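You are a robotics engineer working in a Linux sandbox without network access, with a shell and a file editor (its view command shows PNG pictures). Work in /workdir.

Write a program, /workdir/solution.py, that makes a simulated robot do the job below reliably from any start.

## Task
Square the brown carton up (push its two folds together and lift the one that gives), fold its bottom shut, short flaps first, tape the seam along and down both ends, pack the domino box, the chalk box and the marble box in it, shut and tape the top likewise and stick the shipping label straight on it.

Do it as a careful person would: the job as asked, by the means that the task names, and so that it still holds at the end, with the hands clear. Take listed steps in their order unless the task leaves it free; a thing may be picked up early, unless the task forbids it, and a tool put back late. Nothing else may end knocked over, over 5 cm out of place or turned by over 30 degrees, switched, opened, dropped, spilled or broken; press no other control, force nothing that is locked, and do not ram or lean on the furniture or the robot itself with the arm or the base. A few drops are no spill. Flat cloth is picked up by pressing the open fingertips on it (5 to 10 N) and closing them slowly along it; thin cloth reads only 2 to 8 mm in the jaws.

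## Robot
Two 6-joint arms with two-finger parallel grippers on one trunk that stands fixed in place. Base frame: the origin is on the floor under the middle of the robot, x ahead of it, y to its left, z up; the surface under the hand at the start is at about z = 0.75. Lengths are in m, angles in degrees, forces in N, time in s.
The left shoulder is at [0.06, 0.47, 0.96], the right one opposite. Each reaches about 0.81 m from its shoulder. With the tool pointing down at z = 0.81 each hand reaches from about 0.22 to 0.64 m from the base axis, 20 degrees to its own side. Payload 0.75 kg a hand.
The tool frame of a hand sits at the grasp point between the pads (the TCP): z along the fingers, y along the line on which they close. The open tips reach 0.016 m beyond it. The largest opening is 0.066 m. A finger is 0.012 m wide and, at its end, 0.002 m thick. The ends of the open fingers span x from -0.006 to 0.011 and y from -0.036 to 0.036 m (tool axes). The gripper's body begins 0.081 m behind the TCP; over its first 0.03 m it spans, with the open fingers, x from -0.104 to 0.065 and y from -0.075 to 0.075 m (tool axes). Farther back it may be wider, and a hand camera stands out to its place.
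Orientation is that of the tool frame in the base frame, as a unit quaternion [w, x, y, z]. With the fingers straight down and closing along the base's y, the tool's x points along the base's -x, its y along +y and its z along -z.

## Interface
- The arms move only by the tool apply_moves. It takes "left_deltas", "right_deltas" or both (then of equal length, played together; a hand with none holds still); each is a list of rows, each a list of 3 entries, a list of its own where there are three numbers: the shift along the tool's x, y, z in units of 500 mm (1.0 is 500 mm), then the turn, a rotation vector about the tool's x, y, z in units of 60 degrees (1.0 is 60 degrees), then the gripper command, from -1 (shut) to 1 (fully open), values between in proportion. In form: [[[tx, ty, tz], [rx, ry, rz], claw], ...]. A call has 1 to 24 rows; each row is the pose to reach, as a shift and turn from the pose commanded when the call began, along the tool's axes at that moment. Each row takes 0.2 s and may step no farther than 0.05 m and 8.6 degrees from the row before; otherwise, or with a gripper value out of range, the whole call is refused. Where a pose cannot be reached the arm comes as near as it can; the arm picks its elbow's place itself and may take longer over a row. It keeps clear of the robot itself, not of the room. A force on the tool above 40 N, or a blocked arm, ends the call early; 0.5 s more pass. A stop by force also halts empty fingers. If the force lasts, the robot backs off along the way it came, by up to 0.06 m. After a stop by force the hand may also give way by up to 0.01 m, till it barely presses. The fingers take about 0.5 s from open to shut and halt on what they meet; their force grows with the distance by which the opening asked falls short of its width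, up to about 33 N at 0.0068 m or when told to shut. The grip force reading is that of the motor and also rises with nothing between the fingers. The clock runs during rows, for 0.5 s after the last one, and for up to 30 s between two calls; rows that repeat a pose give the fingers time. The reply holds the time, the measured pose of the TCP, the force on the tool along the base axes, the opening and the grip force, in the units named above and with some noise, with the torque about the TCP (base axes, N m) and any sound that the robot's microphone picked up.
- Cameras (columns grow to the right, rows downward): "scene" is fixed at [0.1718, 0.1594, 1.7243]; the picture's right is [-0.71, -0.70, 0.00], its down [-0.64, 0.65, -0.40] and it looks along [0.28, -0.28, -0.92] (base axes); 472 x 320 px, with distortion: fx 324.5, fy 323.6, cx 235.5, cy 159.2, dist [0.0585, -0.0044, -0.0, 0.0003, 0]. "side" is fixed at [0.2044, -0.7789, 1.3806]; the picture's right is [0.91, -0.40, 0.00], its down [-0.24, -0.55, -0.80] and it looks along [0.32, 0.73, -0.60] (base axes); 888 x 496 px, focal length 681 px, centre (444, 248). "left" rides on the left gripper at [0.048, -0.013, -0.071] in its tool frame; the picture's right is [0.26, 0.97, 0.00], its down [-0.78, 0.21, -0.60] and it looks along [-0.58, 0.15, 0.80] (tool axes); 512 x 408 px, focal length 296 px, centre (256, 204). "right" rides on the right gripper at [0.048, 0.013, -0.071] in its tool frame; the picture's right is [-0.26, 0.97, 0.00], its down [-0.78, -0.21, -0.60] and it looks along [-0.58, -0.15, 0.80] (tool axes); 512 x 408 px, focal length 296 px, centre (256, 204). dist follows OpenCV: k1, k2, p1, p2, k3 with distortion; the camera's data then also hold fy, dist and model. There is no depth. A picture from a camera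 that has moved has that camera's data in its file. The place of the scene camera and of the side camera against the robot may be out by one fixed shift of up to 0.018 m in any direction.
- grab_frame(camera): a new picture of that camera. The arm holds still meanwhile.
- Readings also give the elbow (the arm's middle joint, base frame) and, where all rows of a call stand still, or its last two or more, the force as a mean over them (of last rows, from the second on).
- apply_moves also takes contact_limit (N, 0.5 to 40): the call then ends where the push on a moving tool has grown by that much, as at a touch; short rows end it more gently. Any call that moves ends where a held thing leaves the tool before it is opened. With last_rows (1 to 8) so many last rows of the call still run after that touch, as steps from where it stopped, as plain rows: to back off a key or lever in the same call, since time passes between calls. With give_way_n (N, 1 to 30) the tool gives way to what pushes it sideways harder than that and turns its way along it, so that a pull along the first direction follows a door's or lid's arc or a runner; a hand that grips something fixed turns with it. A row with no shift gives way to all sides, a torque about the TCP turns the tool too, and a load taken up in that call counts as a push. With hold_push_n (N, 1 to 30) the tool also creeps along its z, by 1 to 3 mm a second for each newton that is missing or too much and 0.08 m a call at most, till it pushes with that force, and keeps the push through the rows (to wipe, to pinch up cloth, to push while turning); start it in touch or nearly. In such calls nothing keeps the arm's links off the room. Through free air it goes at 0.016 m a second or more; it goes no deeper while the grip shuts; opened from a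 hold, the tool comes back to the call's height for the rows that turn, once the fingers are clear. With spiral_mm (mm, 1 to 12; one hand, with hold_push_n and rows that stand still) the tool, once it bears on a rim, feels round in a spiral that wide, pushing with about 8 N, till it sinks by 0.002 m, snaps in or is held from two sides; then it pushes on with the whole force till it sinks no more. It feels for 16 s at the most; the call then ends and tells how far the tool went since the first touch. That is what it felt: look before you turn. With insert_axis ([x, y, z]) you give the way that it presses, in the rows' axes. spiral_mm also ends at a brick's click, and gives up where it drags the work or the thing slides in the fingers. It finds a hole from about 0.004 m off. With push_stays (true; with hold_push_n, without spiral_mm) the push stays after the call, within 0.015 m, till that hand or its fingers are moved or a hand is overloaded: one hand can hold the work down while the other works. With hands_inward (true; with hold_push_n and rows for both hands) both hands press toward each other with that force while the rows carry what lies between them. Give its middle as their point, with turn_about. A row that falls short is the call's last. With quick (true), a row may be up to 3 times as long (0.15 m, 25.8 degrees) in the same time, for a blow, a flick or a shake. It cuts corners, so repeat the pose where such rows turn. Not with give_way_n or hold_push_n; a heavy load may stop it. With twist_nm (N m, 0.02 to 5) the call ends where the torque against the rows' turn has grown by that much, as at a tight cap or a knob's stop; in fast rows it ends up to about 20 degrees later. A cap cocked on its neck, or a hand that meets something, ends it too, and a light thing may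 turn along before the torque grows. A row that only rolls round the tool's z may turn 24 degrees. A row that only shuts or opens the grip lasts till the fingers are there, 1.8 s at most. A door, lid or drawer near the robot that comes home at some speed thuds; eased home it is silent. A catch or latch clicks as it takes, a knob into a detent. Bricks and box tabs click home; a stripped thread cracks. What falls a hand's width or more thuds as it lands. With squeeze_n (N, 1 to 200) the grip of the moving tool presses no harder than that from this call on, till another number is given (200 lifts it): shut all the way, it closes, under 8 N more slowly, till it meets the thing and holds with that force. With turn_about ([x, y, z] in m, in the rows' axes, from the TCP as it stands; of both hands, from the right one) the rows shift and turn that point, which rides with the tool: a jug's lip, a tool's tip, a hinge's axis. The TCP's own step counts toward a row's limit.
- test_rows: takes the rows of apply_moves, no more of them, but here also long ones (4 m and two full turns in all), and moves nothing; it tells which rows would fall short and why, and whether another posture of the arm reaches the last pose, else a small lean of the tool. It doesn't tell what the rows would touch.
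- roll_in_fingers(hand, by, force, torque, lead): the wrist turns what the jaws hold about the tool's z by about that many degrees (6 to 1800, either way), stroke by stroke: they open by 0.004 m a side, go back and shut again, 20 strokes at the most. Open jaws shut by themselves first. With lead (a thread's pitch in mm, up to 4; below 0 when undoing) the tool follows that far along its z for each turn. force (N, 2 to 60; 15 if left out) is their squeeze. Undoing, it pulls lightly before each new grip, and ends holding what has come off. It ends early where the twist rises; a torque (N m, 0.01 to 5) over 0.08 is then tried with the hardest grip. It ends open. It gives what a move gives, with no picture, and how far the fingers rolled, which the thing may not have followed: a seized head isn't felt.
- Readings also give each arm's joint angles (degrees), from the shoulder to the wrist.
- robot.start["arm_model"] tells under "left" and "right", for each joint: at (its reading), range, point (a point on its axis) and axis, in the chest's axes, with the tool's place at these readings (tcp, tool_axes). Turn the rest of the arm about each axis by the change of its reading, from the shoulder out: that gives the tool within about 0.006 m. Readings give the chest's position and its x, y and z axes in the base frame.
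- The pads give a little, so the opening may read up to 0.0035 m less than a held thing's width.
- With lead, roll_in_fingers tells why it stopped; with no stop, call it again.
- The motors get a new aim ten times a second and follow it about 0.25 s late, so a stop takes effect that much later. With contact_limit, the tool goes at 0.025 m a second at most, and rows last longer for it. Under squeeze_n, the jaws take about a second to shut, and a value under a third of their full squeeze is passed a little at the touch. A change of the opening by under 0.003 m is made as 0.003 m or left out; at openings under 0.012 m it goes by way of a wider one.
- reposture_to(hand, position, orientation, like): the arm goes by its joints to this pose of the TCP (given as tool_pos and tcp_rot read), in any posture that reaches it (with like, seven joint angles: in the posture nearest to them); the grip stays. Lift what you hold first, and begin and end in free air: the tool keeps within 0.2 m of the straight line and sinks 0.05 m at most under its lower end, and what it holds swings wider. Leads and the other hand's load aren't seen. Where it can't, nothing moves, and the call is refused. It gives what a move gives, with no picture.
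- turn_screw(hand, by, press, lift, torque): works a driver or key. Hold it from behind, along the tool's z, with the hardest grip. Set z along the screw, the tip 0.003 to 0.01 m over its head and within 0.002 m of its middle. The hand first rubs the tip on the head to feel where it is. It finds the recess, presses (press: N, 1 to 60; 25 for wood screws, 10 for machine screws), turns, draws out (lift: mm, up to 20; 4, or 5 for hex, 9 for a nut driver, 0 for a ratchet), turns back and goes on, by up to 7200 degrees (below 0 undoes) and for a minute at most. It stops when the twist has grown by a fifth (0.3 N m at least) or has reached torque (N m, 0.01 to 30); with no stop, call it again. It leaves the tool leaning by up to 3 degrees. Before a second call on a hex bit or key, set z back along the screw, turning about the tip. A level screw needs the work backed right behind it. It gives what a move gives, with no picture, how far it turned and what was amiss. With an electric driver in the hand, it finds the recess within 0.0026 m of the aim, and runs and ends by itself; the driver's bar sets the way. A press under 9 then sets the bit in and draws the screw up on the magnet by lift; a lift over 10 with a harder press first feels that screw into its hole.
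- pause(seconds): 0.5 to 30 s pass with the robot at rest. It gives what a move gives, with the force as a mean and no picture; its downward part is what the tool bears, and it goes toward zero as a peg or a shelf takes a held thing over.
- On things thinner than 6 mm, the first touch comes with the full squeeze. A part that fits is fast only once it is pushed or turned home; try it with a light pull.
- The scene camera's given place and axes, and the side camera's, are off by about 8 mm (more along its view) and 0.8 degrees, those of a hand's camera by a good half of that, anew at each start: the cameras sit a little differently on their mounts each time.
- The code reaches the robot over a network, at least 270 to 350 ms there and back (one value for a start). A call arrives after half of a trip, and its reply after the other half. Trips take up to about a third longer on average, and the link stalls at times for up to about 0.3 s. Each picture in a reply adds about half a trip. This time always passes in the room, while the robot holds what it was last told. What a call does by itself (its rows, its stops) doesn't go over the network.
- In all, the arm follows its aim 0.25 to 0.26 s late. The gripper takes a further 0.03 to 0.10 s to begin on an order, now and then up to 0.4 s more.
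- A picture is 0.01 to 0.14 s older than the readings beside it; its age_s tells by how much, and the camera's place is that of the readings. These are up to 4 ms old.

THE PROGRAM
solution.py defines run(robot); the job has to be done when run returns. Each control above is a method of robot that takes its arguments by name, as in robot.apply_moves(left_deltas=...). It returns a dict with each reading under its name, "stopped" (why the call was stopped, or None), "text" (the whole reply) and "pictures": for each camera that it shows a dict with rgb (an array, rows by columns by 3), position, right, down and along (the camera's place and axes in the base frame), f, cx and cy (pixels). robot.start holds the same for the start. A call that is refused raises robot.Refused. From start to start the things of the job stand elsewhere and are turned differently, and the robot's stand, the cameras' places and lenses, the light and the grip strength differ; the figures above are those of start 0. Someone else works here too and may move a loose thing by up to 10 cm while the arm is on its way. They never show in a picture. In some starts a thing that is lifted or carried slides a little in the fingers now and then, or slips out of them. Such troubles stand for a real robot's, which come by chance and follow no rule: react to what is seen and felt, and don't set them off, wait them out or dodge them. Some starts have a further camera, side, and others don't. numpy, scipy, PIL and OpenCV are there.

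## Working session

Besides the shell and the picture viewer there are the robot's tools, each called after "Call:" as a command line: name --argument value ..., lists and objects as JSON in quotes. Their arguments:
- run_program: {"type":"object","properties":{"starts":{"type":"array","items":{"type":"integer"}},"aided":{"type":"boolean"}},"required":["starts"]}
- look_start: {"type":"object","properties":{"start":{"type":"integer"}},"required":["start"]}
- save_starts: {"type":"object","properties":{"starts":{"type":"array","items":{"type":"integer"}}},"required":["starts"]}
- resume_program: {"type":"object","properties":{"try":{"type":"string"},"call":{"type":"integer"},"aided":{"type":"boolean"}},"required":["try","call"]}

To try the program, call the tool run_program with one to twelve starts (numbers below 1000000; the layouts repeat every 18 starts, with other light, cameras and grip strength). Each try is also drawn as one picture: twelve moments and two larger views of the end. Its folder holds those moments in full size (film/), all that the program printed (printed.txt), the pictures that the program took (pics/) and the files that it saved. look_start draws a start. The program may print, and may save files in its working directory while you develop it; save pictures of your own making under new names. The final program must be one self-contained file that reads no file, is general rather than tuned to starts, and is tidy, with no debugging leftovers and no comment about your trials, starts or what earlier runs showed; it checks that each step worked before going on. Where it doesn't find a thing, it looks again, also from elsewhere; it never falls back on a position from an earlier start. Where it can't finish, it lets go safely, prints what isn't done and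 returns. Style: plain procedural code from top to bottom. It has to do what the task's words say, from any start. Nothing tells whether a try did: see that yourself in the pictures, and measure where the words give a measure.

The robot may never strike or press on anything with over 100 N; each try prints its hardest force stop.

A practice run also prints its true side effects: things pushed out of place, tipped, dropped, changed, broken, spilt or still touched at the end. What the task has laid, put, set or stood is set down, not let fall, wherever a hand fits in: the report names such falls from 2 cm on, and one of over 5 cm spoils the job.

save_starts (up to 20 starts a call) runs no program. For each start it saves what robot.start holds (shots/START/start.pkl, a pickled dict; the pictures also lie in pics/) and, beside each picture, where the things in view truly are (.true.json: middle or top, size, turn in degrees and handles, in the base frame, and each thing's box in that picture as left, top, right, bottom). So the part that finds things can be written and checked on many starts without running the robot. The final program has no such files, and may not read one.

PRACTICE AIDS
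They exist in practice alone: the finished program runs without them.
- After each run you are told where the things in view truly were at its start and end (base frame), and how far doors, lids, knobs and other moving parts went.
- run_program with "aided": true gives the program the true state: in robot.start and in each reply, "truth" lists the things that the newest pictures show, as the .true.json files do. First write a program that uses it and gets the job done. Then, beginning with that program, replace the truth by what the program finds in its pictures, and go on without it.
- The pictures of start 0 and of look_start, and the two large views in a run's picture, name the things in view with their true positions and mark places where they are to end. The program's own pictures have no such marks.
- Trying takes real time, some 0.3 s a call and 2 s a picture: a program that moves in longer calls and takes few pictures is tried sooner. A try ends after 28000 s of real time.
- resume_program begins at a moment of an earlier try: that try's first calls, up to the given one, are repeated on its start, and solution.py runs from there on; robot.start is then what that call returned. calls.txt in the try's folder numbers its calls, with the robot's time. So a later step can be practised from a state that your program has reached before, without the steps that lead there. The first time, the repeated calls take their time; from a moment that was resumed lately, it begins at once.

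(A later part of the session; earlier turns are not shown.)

```bash
cd /workdir && cat src/c_room.py src/i_fold.py src/h_turn.py
```

```text
# ---------------------------------------------------------------- room to move

def block(centre, size, R=np.eye(3)):
    return np.array(centre, float), R, np.array(size, float) / 2


def outline(low, high, spacing=0.022):
    """Points along the edges of a box."""
    lines = [np.linspace(a, b, int(abs(b - a) / spacing) + 2) for a, b in zip(low, high)]
    grid = np.stack(np.meshgrid(*lines, indexing='ij'), -1).reshape(-1, 3)
    return grid[((grid == np.array(low)) | (grid == np.array(high))).sum(1) >= 2]


TRUNK = [block([-0.07, 0, 0.80], [0.52, 1.4, 0.08]), block([0, 0, 1.3], [0.07, 0.07, 1.0])]
HOUSING = np.vstack([outline([-0.017, -0.075, -0.097], [0.017, 0.075, -0.078]),
                     outline([0.02, -0.03, -0.092], [0.068, 0.03, -0.068]),
                     outline([-0.104, -0.026, -0.14], [-0.035, 0.026, -0.09]),
                     outline([-0.035, -0.028, -0.24], [0.028, 0.028, -0.1], 0.035)])
FINGER = np.array([[x, y, z] for z, xs, ys in ((0.016, (-0.003, 0.008), (0.002,)), (-0.003, (-0.01, 0.013), (0, 0.01)),
                                               (-0.022, (-0.018, 0.019), (0, 0.018)), (-0.04, (-0.025, 0.025), (0.005, 0.025)),
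                                               (-0.06, (-0.025, 0.025), (0.005, 0.03))) for x in xs for y in ys])
FINGER_ROOT = np.array([[-0.03, 0.0, -0.085], [-0.03, 0.05, -0.085], [0.02, 0.04, -0.05]])
PARKED = {'left': np.array([25.0, -25, 125, 0, 75, 20]), 'right': np.array([25.0, -25, 125, 0, 75, 20])}


def gripper_points(width):
    finger = FINGER + [0, width / 2, 0]
    return np.vstack([finger, finger * [1, -1, 1], HOUSING])


def body(hand, q, grip=None):
    """Points on a hand, its forearm and what it holds, with a radius for each."""
    elbow, wrist, p, R = links(hand, q)
    points = gripper_points(gap(hand) if grip is None else (grip + 1) * 0.033)
    points = p + (points if S[hand]['load'] is None else np.vstack([points, S[hand]['load']])) @ R.T
    return np.vstack([points, np.linspace(wrist, elbow, 9)]), np.r_[np.zeros(len(points)), np.full(9, 0.045)]


def room(*without):
    """The blocks of everything known to stand around."""
    boxes = TRUNK + [block([0.7, 0, S['table'] - 0.05], [1.2, 2, 0.1])] * ('table' not in without)
    return boxes + [box for name in S['things'] if name not in without for box in shape_at(name)[1]]


def clearance(solid, boxes):
    """The smallest distance of a body from the blocks; below zero where it is in one."""
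    centres, axes, halves = map(np.array, zip(*boxes))
    d = np.abs((solid[0] - centres[:, None]) @ axes) - halves[:, None]
    return float((np.linalg.norm(np.maximum(d, 0), axis=-1) + np.minimum(d.max(-1), 0) - solid[1]).min())


def apart(a, b):
    return float((cdist(a[0], b[0]) - a[1][:, None] - b[1]).min())


def joint_way(hand, poses, first):
    """Joint angles along the poses, beginning in the posture nearest to `first`; None where there is no such way."""
    way, q = [], first
    for target in poses:
        q = inverse(hand, target[0], target[1], near=q, margin=4)
        if q is None or (way and np.abs(q - way[-1]).max() > 110):
            return None
        way.append(q)
    return np.array(way)


def ease(way):
    """Degrees that a way keeps from the joints' ends and from a straight wrist or elbow."""
    return float(min((way - LIMITS[:, 0]).min(), (LIMITS[:, 1] - way).min(), np.abs(way[:, 4]).min() - 12,
                     way[:, 2].min() - 25))


def postures(hand, poses):
    """The ways along the poses with the wrist bent either way."""
    ways = {bend: joint_way(hand, poses, np.array([0, 0, 0, 0, 900 * bend, 0])) for bend in (1, -1)}
    return [way for bend, way in ways.items() if way is not None and (bend * way[:, 4] > 12).all()]


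def effort(a, b):
    """About the seconds that it takes from one set of joint angles to another."""
    return np.linalg.norm((a - b) * [1.4, 1.4, 1.2, 0.7, 0.9, 0.7], axis=-1) / 40


def rate(hand, poses, boxes, wanted=0.02):
    """The best posture for a list of poses: what speaks against it (infinite if it cannot be done), and its joint angles."""
    best = np.inf, None
    for way in postures(hand, poses):
        free = min(clearance(body(hand, q, target[2] if len(target) > 2 else None), boxes) for q, target in zip(way, poses))
        cost = (4 * ramp(ease(way), 16, -8) ** 2 + 6 * max(0, 1 - free / wanted) ** 2 + 0.04 * effort(way[0], S[hand]['aim'])
                + 0.2 * (way[0, 4] * S[hand]['aim'][4] < 0))
        if free > 0 and cost < best[0]:
            best = cost, way
    return best


def choose(hand, options, poses_of, boxes, wanted=0.02):
    """Out of (cost, option) pairs the option whose poses suit the arm best, with its joint angles."""
    best = np.inf, None, None
    for price, option in sorted(options, key=lambda pair: pair[0]):
        if price < best[0]:
            cost, way = rate(hand, poses_of(option), boxes, wanted)
            best = min(best, (price + cost, option, way), key=lambda entry: entry[0])
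    if best[2] is None:
        raise Failed(f'the {hand} arm has no room or no reach')
    return best[1:]


def route(hand, goal, grip):
    """Joint angles to pass on a free way to the goal; None if there is none. The wrist flips only by itself."""
    start, boxes, other = S[hand]['aim'], room(), body(OTHER[hand], joints(OTHER[hand]))

    def free(q):
        solid = body(hand, q, grip)
        return min(clearance(solid, boxes), apart(solid, other) - 0.01)

    def passable(a, b):
        return all(free(q) > min(0.03, *(room_there + 0.05 * effort(q, end) for end, room_there in ends)) - 0.004
                   for q in np.linspace(a, b, int(effort(a, b) * 14) + 2))

    ends, nodes, flips = [(q, free(q)) for q in (start, goal)], [start, goal], []
    if start[4] * goal[4] > 0 and passable(start, goal):
        return [goal]
    for q in (start, goal):
        p, R = forward(hand, q)
        nodes += [inverse(hand, p + by * far, R, q, 6) for by in (Z, -R[:, 2], Z - R[:, 2]) for far in (0.05, 0.11)]
    nodes = nodes[:2] + [q for q in nodes[2:] if q is not None and abs(q[4]) > 16]
    random = np.random.default_rng(0)
    for k in range(500):
        q = start + (goal - start) * random.uniform() + random.normal([0, -15, 5, 0, 0, 0], 12 + k / 15)
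        q = np.clip(q, LIMITS[:, 0] + 12, LIMITS[:, 1] - 12)
        q[4] = 18 if start[4] * goal[4] < 0 and k % 2 else q[4]
        if len(nodes) < 120 and abs(q[4]) >= 18 and q[2] > 35 and free(q) > 0.04:
            flips += [len(nodes)] if q[4] == 18 else []
            nodes += [q, q * [1, 1, 1, 1, -1, 1]] if q[4] == 18 else [q]
    nodes = np.array(nodes)
    cost = np.where(nodes[:, None, 4] * nodes[:, 4] > 0, effort(nodes[:, None], nodes) + 0.3, 0)
    for k in flips:
        cost[k, k + 1] = cost[k + 1, k] = 1
    passed = set()
    for _ in range(600):
        before, path = dijkstra(cost, indices=0, return_predecessors=True)[1], [1]
        if before[1] < 0:
            return None
        while path[0]:
            path.insert(0, before[path[0]])
        for a, b in zip(path, path[1:]):
            if (a, b) not in passed and not passable(nodes[a], nodes[b]):
                cost[a, b] = cost[b, a] = 0
                break
            passed.add((a, b))
        else:
            return list(nodes[path[1:]])


def travel(hand, goal, grip=None):
    """Take an arm to the joint angles `goal`, clear of everything known. An idle other arm may have to give way."""
    other = OTHER[hand]
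    for _ in range(3):
        way = route(hand, goal, grip)
        if way is None and idle(other):
            swing_joints(other, route(other, PARKED[other], None) or [])
            way = route(hand, goal, grip)
        check(way, f'the {hand} arm finds no free way')
        if swing_joints(hand, way, grip) and np.abs(joints(hand) - goal).max() < 12:
            return
        sync(hand)
    raise Failed(f'the {hand} arm is held up on its way')


def park(hand):
    travel(hand, PARKED[hand])


def make_room(hand, way):
    """Park the other arm if it stands idle near the way of this one."""
    other = body(OTHER[hand], joints(OTHER[hand]))
    if idle(OTHER[hand]) and min(apart(body(hand, q), other) for q in way) < 0.05:
        park(OTHER[hand])


# ---------------------------------------------------------------- folding the flaps

FLANK = np.array([0.0075, 0, TIP])      # the lower edge of the fingertips of a leaning hand


def seam():
    """The upright carton's middle, the way along its seam toward the robot, and the way across it to the left."""
    x = S['things']['carton']
    return x[:3], -heading(x[YAW]), heading(x[YAW] + 90)


def outward(k):
    return heading(S['things']['carton'][YAW] + (180, 0, 90, -90)[k - NEAR])


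def on_flap(k, angle, far, off=0.002):
    """The point `far` from the fold of a flap that stands at `angle`, and `off` outside its middle plane."""
    out = outward(k)
    hinge = seam()[0] + (out * (WIDE + CARD / 2) + Z * HIGH if k >= LEFT else out * (LONG + CARD / 2) + Z * (HIGH - CARD))
    return hinge + (Z * cosd(angle) - out * sind(angle)) * far + (out * cosd(angle) + Z * sind(angle)) * off


def leaning(near, left):
    """The direction of fingers whose hand leans by these angles toward the carton's near end and to its left."""
    _, t, w = seam()
    return unit(-t * np.tan(np.radians(near)) - w * np.tan(np.radians(left)) - Z)


def note_flaps(**angles):
    for k, name in enumerate(('near', 'far', 'left', 'right'), NEAR):
        S['things']['carton'][k] = angles.get(name, S['things']['carton'][k])


def on_short_flaps(angle, left=0, sense=1):
    """The lower finger of the left hand on the near flap, and the far finger of the right hand on the far flap.

    They bear with their pads, for the carton would slip off the bare fingers and fall flat again."""
    _, t, w = seam()
    push = {k: -(outward(k) * cosd(angle) + Z * sind(angle)) * 3 * ramp(angle, 0, 30) for k in (NEAR, FAR)}
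    width = np.interp(angle, (55, 85), (0.036, 0.012))
    near = placed(on_flap(NEAR, angle, 0.056 - 0.016 * ramp(angle, 50, 100)) + w * 0.018, axes_zy(leaning(46, left), Z * sense),
                  (0.0025, -sense * (width / 2 + 0.002 * ramp(angle, 40, 60)), TIP))
    far = placed(on_flap(FAR, angle, 0.056) + w * 0.018, axes_zy(leaning(-8 - 12 * ramp(angle, 20, 90), -15), t), (0.0025, -0.033, TIP))
    return dict(left=(*near, claw(width), push[NEAR]), right=(*far, 1.0, push[FAR]))


def astride(near, left, up, force=0.0):
    """The open right hand with the tip of its near finger at this place over the middle of the carton's top."""
    middle, t, w = seam()
    point = middle + t * near + w * left + Z * (HIGH + up)
    return (*placed(point, axes_zy(leaning(-20, -15), t), (0.0025, 0.034, TIP)), 1.0, -Z * force)


def on_edge(k, angle, near, azimuth, lean, force):
    """A shut hand that bears down on the edge of a long flap with the flank of its fingers, from that flap's side.

    The fingers do not slip there, whereas the carton would slide away from a push on the flap's face."""
    t = seam()[1]
    R = axes_zx(-(outward(k) * cosd(azimuth) + t * sind(azimuth)) * sind(lean) - Z * cosd(lean), -Z)
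    return (*placed(on_flap(k, angle, FLAP) + t * near, R, FLANK + [0.0066, 0, -0.022]), -1.0, force)


def on_long_flap(k, angle, azimuth):
    """The left hand folding the left flap, or the right hand folding the right one till its tips are on the left one."""
    force = -np.interp(angle, (-25, 0), (2.5, 5)) * (Z + outward(k) * 0.3 * ramp(angle, 70, 45))
    if k == LEFT:
        return on_edge(k, angle, 0.087, azimuth, 90 - 14 * ramp(angle, 45, 70), force)
    return on_edge(k, angle, -0.045, azimuth, 90 - 33 * ramp(angle, 30, 78), force - Z * 3 * ramp(angle, 72, 84))


def pressing(near, left, R, width=0.0):
    """A hand with these axes that presses on the carton's top at this place from its middle."""
    middle, t, w = seam()
    return (*placed(middle + t * near + w * left + Z * (HIGH + 0.002), R, FLANK), claw(width), -Z * 12)


def from_left(azimuths, leans):
    """Axes of the left hand leaning to the left, and turned by an azimuth toward the carton's near end."""
    _, t, w = seam()
    return [axes_zx(-(w * cosd(a) + t * sind(a)) * sind(lean) - Z * cosd(lean), -Z) for a, lean in product(azimuths, leans)]


def check_bearing(hand):
    """A hand that presses on the carton sinks far if it has missed it, and stays high if something is in the way."""
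    check(abs(pose(hand)[0][2] - aim(hand)[0][2]) < 0.008, f'the {hand} hand does not bear on the carton as it should')


def set_on(hand, target):
    """Lower a hand from above on to what it is to press, and press."""
    move(**{hand: shifted(target, Z * 0.008)}, step=0.02)
    move(**{hand: target[:3]}, step=0.004)
    move(**{hand: target}, hold=2)
    check_bearing(hand)


def press(hand, targets):
    """Bring a hand over the target that suits it best and press there."""
    set_on(hand, approach(hand, targets, lambda target: [shifted(target, Z * 0.045), target]))


def lift_off(hand, by=Z * 0.045):
    """Ease a hand's push and take it away."""
    follow(**{hand: between(aim(hand), shifted(aim(hand), Z * 0.012), 4) + between(shifted(aim(hand), Z * 0.012), shifted(aim(hand), by), 4)})


def fold_short_flaps():
    """Fold both short flaps in, and keep them down with the right hand."""
    first = min(-15, *S['things']['carton'][NEAR:LEFT] - 12)
    approach('right', [0], lambda _: [shifted(on_short_flaps(first)['right'], Z * 0.04), astride(0.047, 0.01, 0)])
    how = approach('left', list(product((0, 12, 24), (1, -1))), lambda how: [
        shifted(on_short_flaps(first, *how)['left'], Z * 0.04 + seam()[1] * 0.035), *(on_short_flaps(a, *how)['left'] for a in (50, 100))])
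    move(**on_short_flaps(first, *how), step=0.02)
    sweep(lambda angle: on_short_flaps(angle, *how), first, 100, 4.5, hold=1)
    for _ in range(3):
        if pose('left')[0][2] > aim('left')[0][2] + 0.004:
            shift('left', 0 * Z, S['left']['push'] - Z * 2, hold=2)
    move(right=astride(0.03, 0.014, 0.0025, 3), step=0.005)
    move(right=astride(0.047, 0.01, -0.0145, 5.5), step=0.005, hold=1)
    note_flaps(near=90, far=90)
    shift('left', Z * 0.09 + seam()[1] * 0.07)


def fold_long_flap(hand, k, azimuths, goal):
    """Set a hand on a long flap and fold it to an angle. Gives the function for that hand's further poses."""
    first = S['things']['carton'][k]
    azimuth = approach(hand, azimuths, lambda azimuth: [shifted(on_long_flap(k, first, azimuth), Z * 0.04)]
                       + [on_long_flap(k, angle, azimuth) for angle in (first, 45, 70, 85)])

    def poses_at(angle):
        return {hand: on_long_flap(k, angle, azimuth)}

    set_on(hand, poses_at(first)[hand])
    sweep(poses_at, first, goal, 4, hold=1)
    check_bearing(hand)
    return poses_at


def hold_seam():
    """Press on both long flaps with the left hand, near the carton's near end."""
    press('left', [pressing(0.068, 0, R, 0.036 / abs(R[:, 1] @ seam()[2])) for R in from_left((55, 70, 42), (45, 35, 55))])


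def fold_long_flaps():
    """Fold the left flap and then the right one over the short ones. The hands take turns in holding them down."""
    w = seam()[2]
    poses_at = fold_long_flap('left', LEFT, (33, 20, 8), 42)
    move(right=astride(0.045, 0.002, 0.01), step=0.006)
    move(right=astride(0.03, -0.004, 0.06), step=0.012)
    move(right=astride(0, -0.02, 0.12))
    sweep(poses_at, 42, 86, 4, hold=1)
    note_flaps(left=90)
    press('right', [pressing(-0.055, 0.035, axes_zy(leaning(-6, left), w)) for left in (0, -8)])
    lift_off('left')
    press('left', [pressing(0.045, 0.03, R) for R in from_left((25, 12, 38), (48, 40))])
    lift_off('right')
    fold_long_flap('right', RIGHT, (0, -15, 15), 84)
    note_flaps(right=90)
    lift_off('left')
    hold_seam()
    lift_off('right')


# ---------------------------------------------------------------- turning the carton

WORK_YAW = -22      # the heading of the seam at the work spot
PIVOT = np.array([0.055, 0, -0.035])        # where the hands squeeze the carton to tumble it, in its axes


def upright(closed):
    """The place of the carton at the work spot, with an open end up and the other one open or closed."""
    height = HIGH + (0.002 if closed else FLAP)
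    return np.r_[work_spot() + Z * height, WORK_YAW, 0, 0, 90, np.zeros(4), np.full(4, 90 * closed)]


def carton_points(x):
    """Points on the carton's edges, in its own axes."""
    return shape_of(carton_blocks(x))[0][:, 0]


def carrying(x, goal, axes, lift):
    """The carton's middle and axes on a low way to the goal, where it has the given axes."""
    points, spin = carton_points(x), turn_of(axes @ carton_axes(x).T)
    parts = np.linspace(0, 1, int(max(norm(spin) / 6.5, norm(goal[:2] - x[:2]) / (0.008 + lift / 3))) + 2)[1:]
    way = []
    for part, up in [(0, 0.3), (0, 0.65), *((f, 1) for f in (0, *parts)), (1, 0.65), (1, 0.35), (1, 0.15), (1, -0.03)]:
        R = turn(spin * part) @ carton_axes(x)
        way.append((np.r_[x[:2] + part * (goal[:2] - x[:2]), S['table'] + up * lift - (points @ R[2]).min()], R))
    return way


def carry_carton(goal, lift):
    """Pinch a flap of the carton's working end and stand the carton at the goal. False if it was lost on the way."""
    def pinch(k, side, sense):
        centre, R, _ = carton_blocks(S['things']['carton'])[4 + k - NEAR]
        return centre + R[:, 2] * (FLAP / 2 - 0.018), axes_zy(R[:, 1] * sind(side) - R[:, 2] * cosd(side), R[:, 0] * sense)

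    def poses_of(option, every=4):
        x, (p, R) = S['things']['carton'], pinch(*option[1:4])
        at, axes = x[:3] + carton_axes(x) @ p, carton_axes(x) @ R
        axes = axes_zy(axes[:, 2] - Z * option[4], axes[:, 1])
        way = carrying(x, goal, about_z(goal[YAW] + option[0]), lift)
        held = [(c + K @ p, K @ R, -1.0) for c, K in way[::-every][::-1]]
        return [backed((at, axes), 0.06), (at, axes, claw(0.04)), *held, backed(held[-1], 0.05)]

    def options():
        x, found = S['things']['carton'], []
        points, blocks = carton_points(x), carton_blocks(x)
        for half in (0, 180):
            way = carrying(x, goal, about_z(goal[YAW] + half), lift)
            crowded = 6 * ramp(min(clearance((c + points @ K.T, 0), room('carton', 'table')) for c, K in way), 0.03, -0.01) ** 2
            for k, side, sense, dip in product(range(NEAR if lift else LEFT, RIGHT + 1), (0, 25, -25), (1, -1), (0, 0.14)):
                p, R = pinch(k, side, sense)
                free = clearance((p + gripper_points(0.04) @ R.T, 0), blocks[:4 + k - NEAR] + blocks[5 + k - NEAR:])
                if free > 0.008 and (carton_axes(x) @ p)[2] > 0.04 and x[k] < 50:
                    found.append((crowded + len(way) / 20 + dip, (half, k, side, sense, dip)))
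        return found

    poses = poses_of(reach_for('carton', 'right', options, poses_of), 1)
    move(right=poses[0])
    move(right=poses[1], step=0.015, hold=1)
    set_grip('right', -1, hold=4, squeeze_n=200)
    held = 0.001 < gap('right') < 0.008 and carry('right', poses[2:-1])
    set_grip('right', claw(0.03))
    move(right=backed(aim('right'), 0.05))
    return held


def stands_at(goal):
    x = S['things']['carton']
    return abs(x[PITCH]) + abs(x[TILT]) < 1 and norm(x[:2] - goal[:2]) < 0.015 and abs(x[YAW] - goal[YAW]) < 7


def stand_carton(goal, lift=0.035):
    """Stand the carton at the goal with its working end up. Without a lift it slides there."""
    for _ in range(4):
        if stands_at(goal):
            return
        before = S['things']['carton']
        held = carry_carton(goal, lift)
        S['things']['carton'] = np.r_[goal[:SHEAR], before[SHEAR:]]
        see_carton(flaps=(NEAR, FAR, LEFT, RIGHT), shear=True, guesses=[] if held else [before])
    check(stands_at(goal), 'the carton does not stand where it is to be worked on')


def stand_on_flaps():
    """Stand the squared carton at the work spot with the end up that faced the robot: its bottom."""
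    x = S['things']['carton']
    S['things']['carton'] = np.r_[x[:3], x[YAW] - 180, 0, 90, 180 - x[SHEAR], np.zeros(8)]
    stand_carton(upright(False))


def tumbling(x, part, lift):
    """The place of the carton that stood upside down at x, while it tumbles on to its far end."""
    place = np.r_[x[:3], x[YAW] * (1 - part), 90 * part - 180, x[TILT:]]
    pivot = (1 - part) * (x[:3] + carton_axes(x) @ PIVOT) + part * (work_spot() + [0.075, 0.03, 0])
    place[:2] = (pivot - carton_axes(place) @ PIVOT)[:2]
    place[2] = S['table'] + lift - (carton_points(x) @ carton_axes(place)[2]).min()
    return place


def squeezing(x, out=0.0, force=9.0):
    """Both hands on the long walls of the carton at x: the open left one turns with it, the shut right one is its pivot."""
    w, pivot = heading(x[YAW] + 90), x[:3] + carton_axes(x) @ PIVOT
    axes = dict(left=carton_axes(x) @ axes_zx(-Y, Z), right=axes_zx(w * cosd(8) - Z * sind(8), -Z))
    return {hand: (*placed(pivot - SIDE[hand] * w * (WIDE + CARD + out), axes[hand], (0.002, 0, TIP + 0.001)),
                   -SIDE[hand], SIDE[hand] * w * force) for hand in HANDS}


def tumble():
    """Squeeze the carton between the hands and lay it on its far end."""
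    def beside(part, up):
        return {hand: shifted(target, Z * up) for hand, target in squeezing(tumbling(x, part, 0), 0.03).items()}

    x = S['things']['carton']
    for hand in HANDS:
        approach(hand, [hand], lambda hand: [beside(0, 0.05)[hand]] + [squeezing(tumbling(x, f, 0.02))[hand] for f in (0, 0.3, 0.6, 1)])
    move(**squeezing(x, 0.02, 0))
    move(**squeezing(x, 0, 0), step=0.006)
    move(**squeezing(x), step=0.0006, hold=1)
    follow(**{hand: between(aim(hand), squeezing(tumbling(x, 0, 0.02))[hand], 4) for hand in HANDS})
    sweep(lambda part: squeezing(tumbling(x, part, 0.02)), 0, 1, 0.055)
    S['things']['carton'] = tumbling(x, 1, 0)
    move(**squeezing(tumbling(x, 1, -0.002)), step=0.005, hold=1)
    move(**squeezing(tumbling(x, 1, -0.002), 0.003, 0), step=0.001)
    move(**beside(1, 0))
    move(**beside(1, 0.06))


def turn_over(goal):
    """Turn the carton with its shut bottom over and stand it at the goal."""
    x = S['things']['carton']
    S['things']['carton'] = np.r_[x[:3], x[YAW], -180, 0, 180 - x[SHEAR], np.zeros(4), np.full(4, 90)]
    for _ in range(3):
        before = S['things']['carton']
        tumble()
        see_carton(guesses=[before])
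        if S['things']['carton'][PITCH] > -135:
            return stand_carton(goal)
    raise Failed('the carton does not turn over')
```

```bash
cd /workdir && cat dev/full.py dev/whole_tail.py dev/e68.py dev/dbg.py dev/mk.sh dev/tr.sh dev/lg.sh; cat runs/095_start12/marks.txt; bash dev/tr.sh 095_start12 200 218 230
```

```text
def logged(name,text=lambda r,*a:''):
    f=globals()[name]
    def g(*a,**k):
        r=f(*a,**k)
        try: t=text(r,*a)
        except Exception as e: t=repr(e)
        if t is not None: open('log.txt','a').write('%d %s %s\n'%(DBG['n'],name,t))
        return r
    globals()[name]=g
def cstate(*a): return '%s %s %s'%(np.round(S['things']['carton'][:3]*1000).astype(int),np.round(S['things']['carton'][3:11]).astype(int),ctext())
def marked(name):
    def t(*a):
        k=DBG.setdefault('count',{}); k[name]=k.get(name,0)+1
        if 'DRY' not in globals(): mark('%s%d'%(name,k[name]))
        return cstate()
    logged(name,t)
def lab(*a):
    l=DBG['now'].get('shipping label'); m,t,w=seam(); c=ctruth()
    if c: m=c[0]+c[1]@A(-.075*cosd(c[2]),0,.075*sind(c[2])+.0015)
    return l and (np.round(A(t,w,Z)@(l['centre']-m)*1000),l['yaw'],l['tilt'],l['foot_top_z'],ctext()[:30])
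for n in 'survey square_up stand_on_flaps fold_short_flaps fold_long_flaps take_gun put_gun_back close_end turn_over pack stand_carton'.split(): marked(n)
logged('see_gun',lambda *a:'%s piv %.1f %s'%(np.round(S['right']['point']*1000,1),np.degrees(np.arcsin(S['right']['held'][1][2,0])),gtext()))
logged('start_tape',lambda r:'%s %s'%(r,gtext())); logged('tape_shown',lambda r,*a:np.round(r*100).astype(int).tolist() if np.isfinite(r).all() else np.round(r,2))
logged('taped',lambda r:r); logged('open_carton',cstate); logged('folds_give',lambda r,x,plan,most:(r,plan[1],most)); logged('overbend',cstate); logged('see_label',lambda r,*a:(r,lab()))
logged('still_there',lambda r,*a:None if r else a[0]); logged('set_box',lambda r,*a:a[:2])
def stages(first=0):
    for name,step in STEPS[first:]:
        globals()[step.__name__]()
    for h in HANDS: park(h)
    print('DONE')
logged('slide_flat',lambda r,g:'%s %s'%(np.round(g[:4],3),cstate()))
logged('roll_tape',lambda r,a,b,p:'%s %s %s %s'%(np.round(A(*b[:2])*1000),r is not None and round(norm(r),1),S['heard'],gtext()))
def _wrap(step):
    def g():
        try: globals()[step.__name__]()
        except Exception as e:
            print('FAILED',repr(e),[(x.name,x.lineno) for x in traceback.extract_tb(e.__traceback__) if x.name!='g'],DBG['n']); mark('failed'); raise
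    return g
STEPS=[(n,_wrap(s)) for n,s in STEPS]
DBG['quiet']=True

def logged(name,text=lambda r,*a:''):
    f=globals()[name]
    def g(*a,**k):
        r=f(*a,**k)
        try: t=text(r,*a)
        except Exception as e: t=repr(e)
        if t is not None: open('log.txt','a').write('%d %s %s\n'%(DBG['n'],name,t))
        return r
    globals()[name]=g
def cstate(*a): return '%s %s %s'%(np.round(S['things']['carton'][:3]*1000).astype(int),np.round(S['things']['carton'][3:11]).astype(int),ctext())
def marked(name):
    def t(*a):
        k=DBG.setdefault('count',{}); k[name]=k.get(name,0)+1
        if 'DRY' not in globals(): mark('%s%d'%(name,k[name]))
        return cstate()
    logged(name,t)
def lab(*a):
    l=DBG['now'].get('shipping label'); m,t,w=seam(); c=ctruth()
    if c: m=c[0]+c[1]@A(-.075*cosd(c[2]),0,.075*sind(c[2])+.0015)
    return l and (np.round(A(t,w,Z)@(l['centre']-m)*1000),l['yaw'],l['tilt'],l['foot_top_z'],ctext()[:30])
for n in 'survey square_up stand_on_flaps fold_short_flaps fold_long_flaps take_gun put_gun_back close_end turn_over pack stand_carton'.split(): marked(n)
logged('see_gun',lambda *a:'%s piv %.1f %s'%(np.round(S['right']['point']*1000,1),np.degrees(np.arcsin(S['right']['held'][1][2,0])),gtext()))
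logged('start_tape',lambda r:'%s %s'%(r,gtext())); logged('tape_shown',lambda r,*a:np.round(r*100).astype(int).tolist() if np.isfinite(r).all() else np.round(r,2))
logged('taped',lambda r:r); logged('open_carton',cstate); logged('folds_give',lambda r,x,plan,most:(r,plan[1],most)); logged('overbend',cstate); logged('see_label',lambda r,*a:(r,lab()))
logged('still_there',lambda r,*a:None if r else a[0]); logged('set_box',lambda r,*a:a[:2])
def stages(first=0):
    for name,step in STEPS[first:]:
        globals()[step.__name__]()
    for h in HANDS: park(h)
    print('DONE')
logged('slide_flat',lambda r,g:'%s %s'%(np.round(g[:4],3),cstate()))
logged('roll_tape',lambda r,a,b,p:'%s %s %s %s'%(np.round(A(*b[:2])*1000),r is not None and round(norm(r),1),S['heard'],gtext()))
def run(robot):
    resume(robot,'087_start%d'%START,'fold_long_flaps1'); DBG['quiet']=True; guarded(tape_seam); print(open('log.txt').read()[:1900])


# ---- dev only
import pickle, os, time, traceback
np.set_printoptions(precision=4, suppress=True, linewidth=170)
DBG={'n':0,'T':{},'now':{},'quiet':False}
START=int(os.getcwd().split('start')[-1]) if 'start' in os.getcwd() else -1
def A(*v): return np.array(v,float)
_call=call; _picture=picture
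def call(name,**kw):
    r=_call(name,**kw); DBG['n']+=1
    if r.get('truth'):
        DBG['now']={t['name']:t for t in r['truth']}; DBG['T'].update(DBG['now'])
    if 'time' in r:
        extra=[l for l in r['text'].split('\n') if not l.startswith(('time','left_','right_','chest','left joints','right joints','stops so far'))]
        if extra and not DBG['quiet']: print('   >>',DBG['n'],[e[:150] for e in extra])
        with open('trace.txt','a') as f:
            where='>'.join(x.name for x in traceback.extract_stack()[:-1] if x.filename.endswith('solution.py') and x.name not in('run','stages','move','swing_joints','play','follow','<module>','call'))
            if extra: f.write('      >> %s %s\n'%([e[:200] for e in extra],[np.round(joints(h)).astype(int).tolist() for h in HANDS]))
            f.write('%d t=%.0f %s %s | %s\n'%(DBG['n'],r['time'],where,' '.join('%s %s e%s F%s g%.1f'%(h[0].upper(),np.round(pose(h)[0]*1000).astype(int),np.round((pose(h)[0]-aim(h)[0])*1000).astype(int),np.round(r[h+'_wrist_force']).astype(int),gap(h)*1000) for h in HANDS if h+'_deltas' in kw),ctext()+gtext()))
    return r
def picture(hand):
    s=_picture(hand); s['n']=DBG['n']; pickle.dump(dict(s,truth=DBG.get('now'),things=dict(S['things'])),open('shot_%03d.pkl'%DBG['n'],'wb')); return s
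def mark(name):
    open('marks.txt','a').write('%s %d t %.0f cpu %.0f\n'%(name,DBG['n'],S['read']['time'],time.process_time())); pickle.dump(({k:v for k,v in S.items() if k!='robot'},DBG),open(f'state_{name}.pkl','wb'))
def resume(robot,run,name):
    a,b=pickle.load(open(f'/workdir/runs/{run}/state_{name}.pkl','rb')); S.update(heard=''); S.update(a); DBG.update(b); S['robot']=robot; patch_view()
def ctruth(T=None):
    """front wall centre, axes (u,v,w), theta, flaps from whatever truth parts are listed"""
    T=T or DBG['now']; P={n[13:]:t for n,t in T.items() if n.startswith('brown carton ') and 'pivot' in t}
    w=[P[n]['now'] for n in('left wall','right wall') if n in P]+[180-P[n]['now'] for n in('back wall',) if n in P]
    t=w[0] if w else DBG.get('theta',90); DBG['theta']=t
    e=A(-cosd(t),0,sind(t)); n=A(sind(t),0,cosd(t)); a=A(.11,0,.0015); b=A(-.11,0,.0015); U,V=X,Y
    M={'left wall':(a+.15*e,-V),'right wall':(b,-V),'back wall':(b+.15*e,-V)}
    for end,s in(('bottom',-1),('top',1)):
        M[f'front {end} flap']=(s*.0505*V,-s*U); M[f'back {end} flap']=(b+.15*e+A(.11,0,.00175)+s*.0505*V,s*U)
        M[f'left {end} flap']=(a+.075*e+n*.00175+s*.047*V,-s*e); M[f'right {end} flap']=(b+.075*e-n*.00175+s*.047*V,s*e)
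    ks=[k for k in P if k in M]
    if len(ks)<2: return None
    F=A(1,-1,1); m=np.array([M[k][0]*F for k in ks]); d=np.array([P[k]['pivot'] for k in ks])
    H=(d-d.mean(0)).T@(m-m.mean(0))+0.01*sum(np.outer(P[k]['axis'],M[k][1]*F) for k in ks)
    Uu,_,Vt=np.linalg.svd(H); R=Uu@np.diag([1,1,np.linalg.det(Uu@Vt)])@Vt
    return d.mean(0)-R@m.mean(0),R*F,t,{''.join(x[0] if x not in('back','bottom') else x[:2] for x in k.split()[:2]):P[k]['now'] for k in ks if 'flap' in k}
def ctext(T=None):
    c=ctruth(T)
    if c is None: return ''
    O,R,t,f=c; mid=O+R@A(-.075*cosd(t),0,.075*sind(t)+.0015)
    return 'C%s y%.1f up%s th%.0f %s'%(np.round(mid*1000).astype(int),wrap(yaw_of(R[:,0] if abs(R[2,0])<.7 else R[:,2]),180),np.round(np.degrees(np.arcsin(R[2]))).astype(int),t,' '.join('%s=%.0f'%kv for kv in sorted(f.items()) if abs(kv[1])>2))
def side():
    if "side" in DBG.get("cams",()): call("grab_frame",camera="side")
def scene(): call('grab_frame',camera='scene')
def gtruth():
    g=DBG['now'].get('red tape gun')
    if not g: return None
    p,R=pose('right'); d=unit(np.array(g['centre'])-g['handles'][0]); z=unit(R[:,2]-d*(d@R[:,2])); a=turn(z*10.3)@d; b=np.cross(-z,a)
    return np.array(g['centre'])+a*.037+b*.009+z*.029,np.column_stack([a,b,-z])
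def gtext():
    g=gtruth()
    if 'gun' in S['things'] or g is None or 'carton' not in S['things']: return ''
    p,R=pose('right'); r=g[0]+g[1]@ROLLER; m,t,w=seam(); c=ctruth()
    if c: m=c[0]+c[1]@A(-.075*cosd(c[2]),0,.075*sind(c[2])+.0015)
    return ' G piv%.0f inp%.0f tool%s carton%s'%(np.degrees(np.arcsin(g[1][:,0]@R[:,2])),np.degrees(np.arcsin(g[1][:,0]@R[:,1])),np.round(R.T@(r-p)*1000).astype(int),np.round(A(t,w,Z)@(r-m)*1000).astype(int))
def rep(tag):
    print(tag,DBG['n'],np.round(S['things']['carton'][:3]*1000),np.round(S['things']['carton'][3:11]),ctext()); mark(tag)
def rep(tag):
    print(tag,DBG['n'],np.round(S['things']['carton'][:3]*1000),np.round(S['things']['carton'][3:11]),ctext()); mark(tag)
def guarded(f):
    try: f()
    except Failed as e: print('FAILED',e,[(x.name,x.lineno) for x in traceback.extract_tb(e.__traceback__)][1:]); mark('failed')

def patch_view():
    for h in HANDS:
        if 'view' not in S[h]:
            s=situated(dict(rgb=np.zeros((408,512,3),np.uint8),f=296.0,c=A(255.5,203.5),hand=h,q=PARKED[h],other=PARKED[h],gap=.066))
            S[h]['view']=dict(f=s['f'],c=s['c'],free=free_view(dict(s,masks=s['masks'][:2])))
#!/bin/bash
# mk.sh experiment.py : solution.py = src + dbg + experiment
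cd /workdir; cat $(ls src/[a-z]*.py) dev/dbg.py dev/$1 > solution.py; python -m py_compile solution.py
#!/bin/bash
# tr.sh run from [to] : trace lines
awk -v a=$2 -v b=${3:-9999} '/^ +>>/{m=$0;next} $1>=a&&$1<=b&&$0!~/still_picture/{if(m)print m; print} {m=""}' /workdir/runs/$1/trace.txt | sed 's/\[ */[/g; s/  */ /g; s/[a-z_]*>\([a-z_]*>[a-z_]*\)/\1/g' | cut -c1-${4:-210}
#!/bin/bash
# lg.sh RUN [pattern] [width]: short log
grep -E "${2:-.}" /workdir/runs/$1/log.txt | sed -E 's/ (babo|fbo|lbo|rbo)=(89|90|91)//g; s/up\[[^]]*\] //; s/ +/ /g; s/\[ /[/g; s/heard: //g' | cut -c1-${3:-150}
survey1 38 t 51 cpu 20
square_up1 112 t 234 cpu 39
stand_carton1 130 t 272 cpu 42
stand_on_flaps1 130 t 272 cpu 42
fold_short_flaps1 138 t 297 cpu 43
fold_long_flaps1 172 t 367 cpu 43
take_gun1 188 t 411 cpu 45
put_gun_back1 232 t 517 cpu 48
take_gun2 274 t 604 cpu 53
put_gun_back2 322 t 722 cpu 57
take_gun3 355 t 795 cpu 60
put_gun_back3 399 t 899 cpu 64
take_gun4 432 t 975 cpu 67
put_gun_back4 476 t 1080 cpu 71
failed 489 t 1106 cpu 73
200 t=434 close_bottom>gclose_end>tape_seamlay_tape>g>start_tape R [487 -200 1150] e[3 -1 1] F[8 2 -5] g21.8 | C[384 -157 876] y-23.0 up[0 -90 0] th89 babo=90 bat=2 fbo=90 lbo=90 rbo=90 G piv-4 inp-1 tool[186 36 -14] carton[-109 0
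 > ['heard: rip'] [[69, 35, 71, -16, 30, 22], [14, 6, 111, -68, -59, 46]]
201 t=436 close_bottom>gclose_end>tape_seamlay_tape>g>roll_tape R [484 -198 1131] e[0 1 -2] F[-3 0 3] g21.8 | C[384 -156 876] y-23.0 up[0 -90 0] th89 babo=90 bat=3 fbo=90 lbo=90 rbo=90 G piv-4 inp-0 tool[186 36 -15] carton[-107 -2
 > ['heard: rip, rip'] [[69, 35, 71, -16, 30, 22], [26, -7, 126, -58, -51, 29]]
202 t=440 close_bottom>gclose_end>tape_seamlay_tape>g>roll_tape R [393 -160 1129] e[3 -1 -3] F[7 2 2] g21.8 | C[384 -156 876] y-23.0 up[0 -90 0] th89 babo=90 bat=3 fbo=90 lbo=90 rbo=90 G piv-4 inp-1 tool[186 35 -15] carton[-35 -4 
203 t=443 close_bottom>gclose_end>tape_seamlay_tape>lift_off L [327 -65 997] e[0 -1 2] F[4 -9 -1] g44.5 | C[384 -156 876] y-23.0 up[0 -90 0] th89 babo=90 bat=3 fbo=90 lbo=90 rbo=90 G piv-4 inp-0 tool[186 36 -14] carton[-33 -3 65]
204 t=446 close_bottom>gclose_end>tape_seamlay_tape>pressapproach>travel L [414 -98 985] e[0 2 -4] F[-11 10 -2] g0.0 | C[384 -156 876] y-22.9 up[0 -90 0] th89 babo=90 bat=3 fbo=90 lbo=90 rbo=90 G piv-4 inp-0 tool[186 36 -13] carto
205 t=447 close_bottom>gclose_end>tape_seamlay_tape>press>set_on L [416 -98 948] e[1 2 -4] F[2 -3 3] g0.0 | C[384 -156 876] y-22.9 up[0 -90 0] th89 babo=90 bat=2 fbo=90 lbo=90 rbo=90 G piv-4 inp-0 tool[186 36 -13] carton[-33 -2 65
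206 t=448 close_bottom>gclose_end>tape_seamlay_tape>press>set_on L [415 -99 945] e[1 1 1] F[0 1 5] g0.0 | C[384 -156 876] y-23.0 up[0 -90 0] th89 babo=90 bat=2 fbo=90 lbo=90 rbo=90 G piv-4 inp-1 tool[186 34 -13] carton[-34 -2 65]
207 t=450 close_bottom>gclose_end>tape_seamlay_tape>press>set_on L [414 -99 945] e[0 1 0] F[8 -8 19] g0.0 | C[384 -156 876] y-23.0 up[0 -90 0] th89 babo=90 bat=2 fbo=90 lbo=90 rbo=90 G piv-4 inp-0 tool[185 36 -14] carton[-32 -3 65
208 t=451 close_bottom>gclose_end>tape_seamlay_tape>g>roll_tape R [391 -159 1129] e[1 0 -3] F[5 0 0] g21.8 | C[384 -156 876] y-23.0 up[0 -90 0] th89 babo=90 bat=2 fbo=90 lbo=90 rbo=90 G piv-4 inp-1 tool[186 35 -15] carton[-33 -4 6
 > ['heard: rip, rip, rip'] [[46, 51, 48, 57, 59, -80], [55, -18, 139, -23, -37, -12]]
209 t=457 close_bottom>gclose_end>tape_seamlay_tape>g>roll_tape R [262 -103 1117] e[50 -21 3] F[5 4 3] g21.8 | C[384 -156 876] y-23.0 up[0 -90 0] th89 babo=90 bat=2 fbo=90 lbo=90 rbo=90 G piv-3 inp-1 tool[185 34 -14] carton[66 -2 
 > ['heard: rip'] [[46, 51, 48, 57, 59, -81], [68, -18, 141, 0, -35, -34]]
210 t=460 close_bottom>gclose_end>tape_seamlay_tape>g>roll_tape R [213 -83 1112] e[1 -1 -3] F[2 3 4] g21.8 | C[384 -156 876] y-23.0 up[0 -90 0] th89 babo=90 bat=2 fbo=90 lbo=90 rbo=90 G piv-4 inp-2 tool[185 32 -15] carton[107 -5 6
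211 t=461 close_bottom>gclose_end>tape_seamlay_tape>cut_tape R [161 -59 1088] e[0 0 4] F[0 -2 0] g21.8 | C[384 -156 876] y-23.0 up[0 -90 0] th89 babo=90 bat=2 fbo=90 lbo=90 rbo=90 G piv-4 inp-0 tool[184 35 -16] carton[114 -1 76]
212 t=463 close_bottom>gclose_end>tape_seamlay_tape>cut_tape R [146 -54 1079] e[0 -1 2] F[0 -6 -2] g21.8 | C[384 -156 876] y-23.0 up[0 -90 0] th89 babo=90 bat=2 fbo=90 lbo=90 rbo=90 G piv-4 inp-0 tool[184 35 -16] carton[130 -3 67]
213 t=465 close_bottom>gclose_end>tape_seamlay_tape>cut_tape R [149 -52 1064] e[1 2 6] F[0 0 0] g21.8 | C[384 -156 876] y-23.0 up[0 -90 0] th89 babo=90 bat=2 fbo=90 lbo=90 rbo=90 G piv-3 inp-0 tool[183 35 -15] carton[128 2 53]
214 t=467 close_bottom>gclose_end>tape_seamlay_tape>cut_tapeg>roll_tape R [156 -55 1060] e[3 2 2] F[0 6 -5] g21.8 | C[384 -156 876] y-22.9 up[0 -90 0] th89 babo=90 bat=2 fbo=90 lbo=90 rbo=90 G piv-4 inp1 tool[182 39 -18] carton[10
 > ['heard: rip'] [[46, 51, 48, 57, 59, -80], [83, 1, 146, 15, -62, -76]]
215 t=470 close_bottom>gclose_end>tape_seamlay_tape>cut_tapeg>roll_tape R [155 -55 1022] e[2 2 12] F[-1 1 7] g23.0 | C[384 -156 876] y-22.9 up[0 -90 0] th89 babo=90 bat=2 fbo=90 lbo=90 rbo=90 G piv-5 inp-7 tool[185 12 -20] carton[
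 > ['heard: rip'] [[46, 51, 48, 57, 59, -80], [80, -2, 146, 11, -59, -69]]
216 t=472 close_bottom>gclose_end>tape_seamlay_tape>cut_tape R [170 -61 1033] e[2 1 10] F[-2 5 -2] g23.4 | C[384 -156 876] y-22.9 up[0 -90 0] th89 babo=90 bat=2 fbo=90 lbo=90 rbo=90 G piv-5 inp-9 tool[187 6 -21] carton[71 -3 64]
217 t=473 close_bottom>gclose_end>tape_seamlay_tape>cut_tape R [185 -68 1045] e[2 1 10] F[0 3 0] g23.7 | C[384 -156 876] y-22.9 up[0 -90 0] th89 babo=90 bat=2 fbo=90 lbo=90 rbo=90 G piv-5 inp-9 tool[187 5 -21] carton[62 -1 64]
 > ['heard: rip'] [[46, 51, 48, 57, 59, -81], [71, -7, 146, 2, -54, -55]]
218 t=475 close_bottom>gclose_end>tape_seamlay_tape>cut_tape R [199 -76 1056] e[1 0 12] F[0 2 2] g24.0 | C[384 -156 876] y-22.9 up[0 -90 0] th89 babo=90 bat=2 fbo=90 lbo=90 rbo=90 G piv-5 inp-10 tool[187 1 -19] carton[52 -1 65]
```

```bash
cd /workdir && cat > dev/tg.sh <<'EOF'
#!/bin/bash
# tg.sh run from to : short gun trace
awk -v a=$2 -v b=${3:-9999} '/^ +>>/{m=$0;next} $1>=a&&$1<=b&&$0!~/still_picture/{h=""; if(m){h=m; sub(/\] \[\[.*/,"",h); sub(/^ *>> \[/,"",h)} print $0, h} {m=""}' /workdir/runs/$1/trace.txt | sed -E 's/\[ */[/g; s/  */ /g; s/ t=[0-9]+ [a-z_>]*>([a-z_]+) / \1 /; s/\| C\[([^]]*)\] y([-0-9.]+).* G /| \1 y\2 /; s/heard: //' | cut -c1-${4:-190}
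EOF
chmod +x dev/tg.sh; bash dev/tg.sh 095_start12 209 221; echo; grep -n "cut_tape" runs/095_start12/trace.txt | awk -F: '{print $2}' | awk '{print $1}' | tr '\n' ' '; echo; grep -n "cut_tape" runs/095_start11/trace.txt | awk -F: '{print $2}' | awk '{print $1}' | tr '\n' ' '; echo;  grep -n "cut_tape" runs/095_start10/trace.txt | awk -F: '{print $2}' | awk '{print $1}' | tr '\n' ' '
```

```text
209 roll_tape R [262 -103 1117] e[50 -21 3] F[5 4 3] g21.8 | 384 -156 876 y-23.0 piv-3 inp-1 tool[185 34 -14] carton[66 -2 64] 'rip, rip, rip'
210 roll_tape R [213 -83 1112] e[1 -1 -3] F[2 3 4] g21.8 | 384 -156 876 y-23.0 piv-4 inp-2 tool[185 32 -15] carton[107 -5 65] 'rip'
211 cut_tape R [161 -59 1088] e[0 0 4] F[0 -2 0] g21.8 | 384 -156 876 y-23.0 piv-4 inp-0 tool[184 35 -16] carton[114 -1 76] 
212 cut_tape R [146 -54 1079] e[0 -1 2] F[0 -6 -2] g21.8 | 384 -156 876 y-23.0 piv-4 inp-0 tool[184 35 -16] carton[130 -3 67] 
213 cut_tape R [149 -52 1064] e[1 2 6] F[0 0 0] g21.8 | 384 -156 876 y-23.0 piv-3 inp-0 tool[183 35 -15] carton[128 2 53] 
214 roll_tape R [156 -55 1060] e[3 2 2] F[0 6 -5] g21.8 | 384 -156 876 y-22.9 piv-4 inp1 tool[182 39 -18] carton[106 -2 64] 
215 roll_tape R [155 -55 1022] e[2 2 12] F[-1 1 7] g23.0 | 384 -156 876 y-22.9 piv-5 inp-7 tool[185 12 -20] carton[82 -2 65] 'rip'
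216 cut_tape R [170 -61 1033] e[2 1 10] F[-2 5 -2] g23.4 | 384 -156 876 y-22.9 piv-5 inp-9 tool[187 6 -21] carton[71 -3 64] 'rip'
217 cut_tape R [185 -68 1045] e[2 1 10] F[0 3 0] g23.7 | 384 -156 876 y-22.9 piv-5 inp-9 tool[187 5 -21] carton[62 -1 64] 
218 cut_tape R [199 -76 1056] e[1 0 12] F[0 2 2] g24.0 | 384 -156 876 y-22.9 piv-5 inp-10 tool[187 1 -19] carton[52 -1 65] 'rip'
219 cut_tape R [217 -83 1064] e[2 0 12] F[-2 1 -1] g25.0 | 384 -156 876 y-22.9 piv-5 inp-13 tool[188 -8 -20] carton[39 -2 64] 
220 cut_tape R [234 -90 1073] e[1 1 15] F[-3 1 4] g25.6 | 384 -156 876 y-22.9 piv-6 inp-15 tool[188 -14 -20] carton[28 0 63] 'rip'
221 cut_tape R [179 -66 1076] e[0 1 18] F[2 -5 10] g27.2 | 384 -157 876 y-23.0 piv-6 inp-20 tool[187 -30 -22] carton[89 1 65] 'rip'

211 212 213 214 215 216 217 218 219 220 221 222 297 298 299 300 301 302 303 304 305 306 307 308 309 310 311 312 378 379 380 381 382 383 384 385 386 387 388 389 455 456 457 458 459 460 461 462 463 464 465 466 
213 214 215 216 217 218 219 220 221 222 223 288 289 290 291 292 293 294 295 296 297 298 299 364 365 366 367 368 369 370 371 372 373 374 375 440 441 442 443 444 445 446 447 448 449 450 451 
230 231 232 233 234 235 236 237 238 540 541 542 543 544 545 546 547 548 549 550 551 624 625 626 627 628 629 630 631 632 
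```

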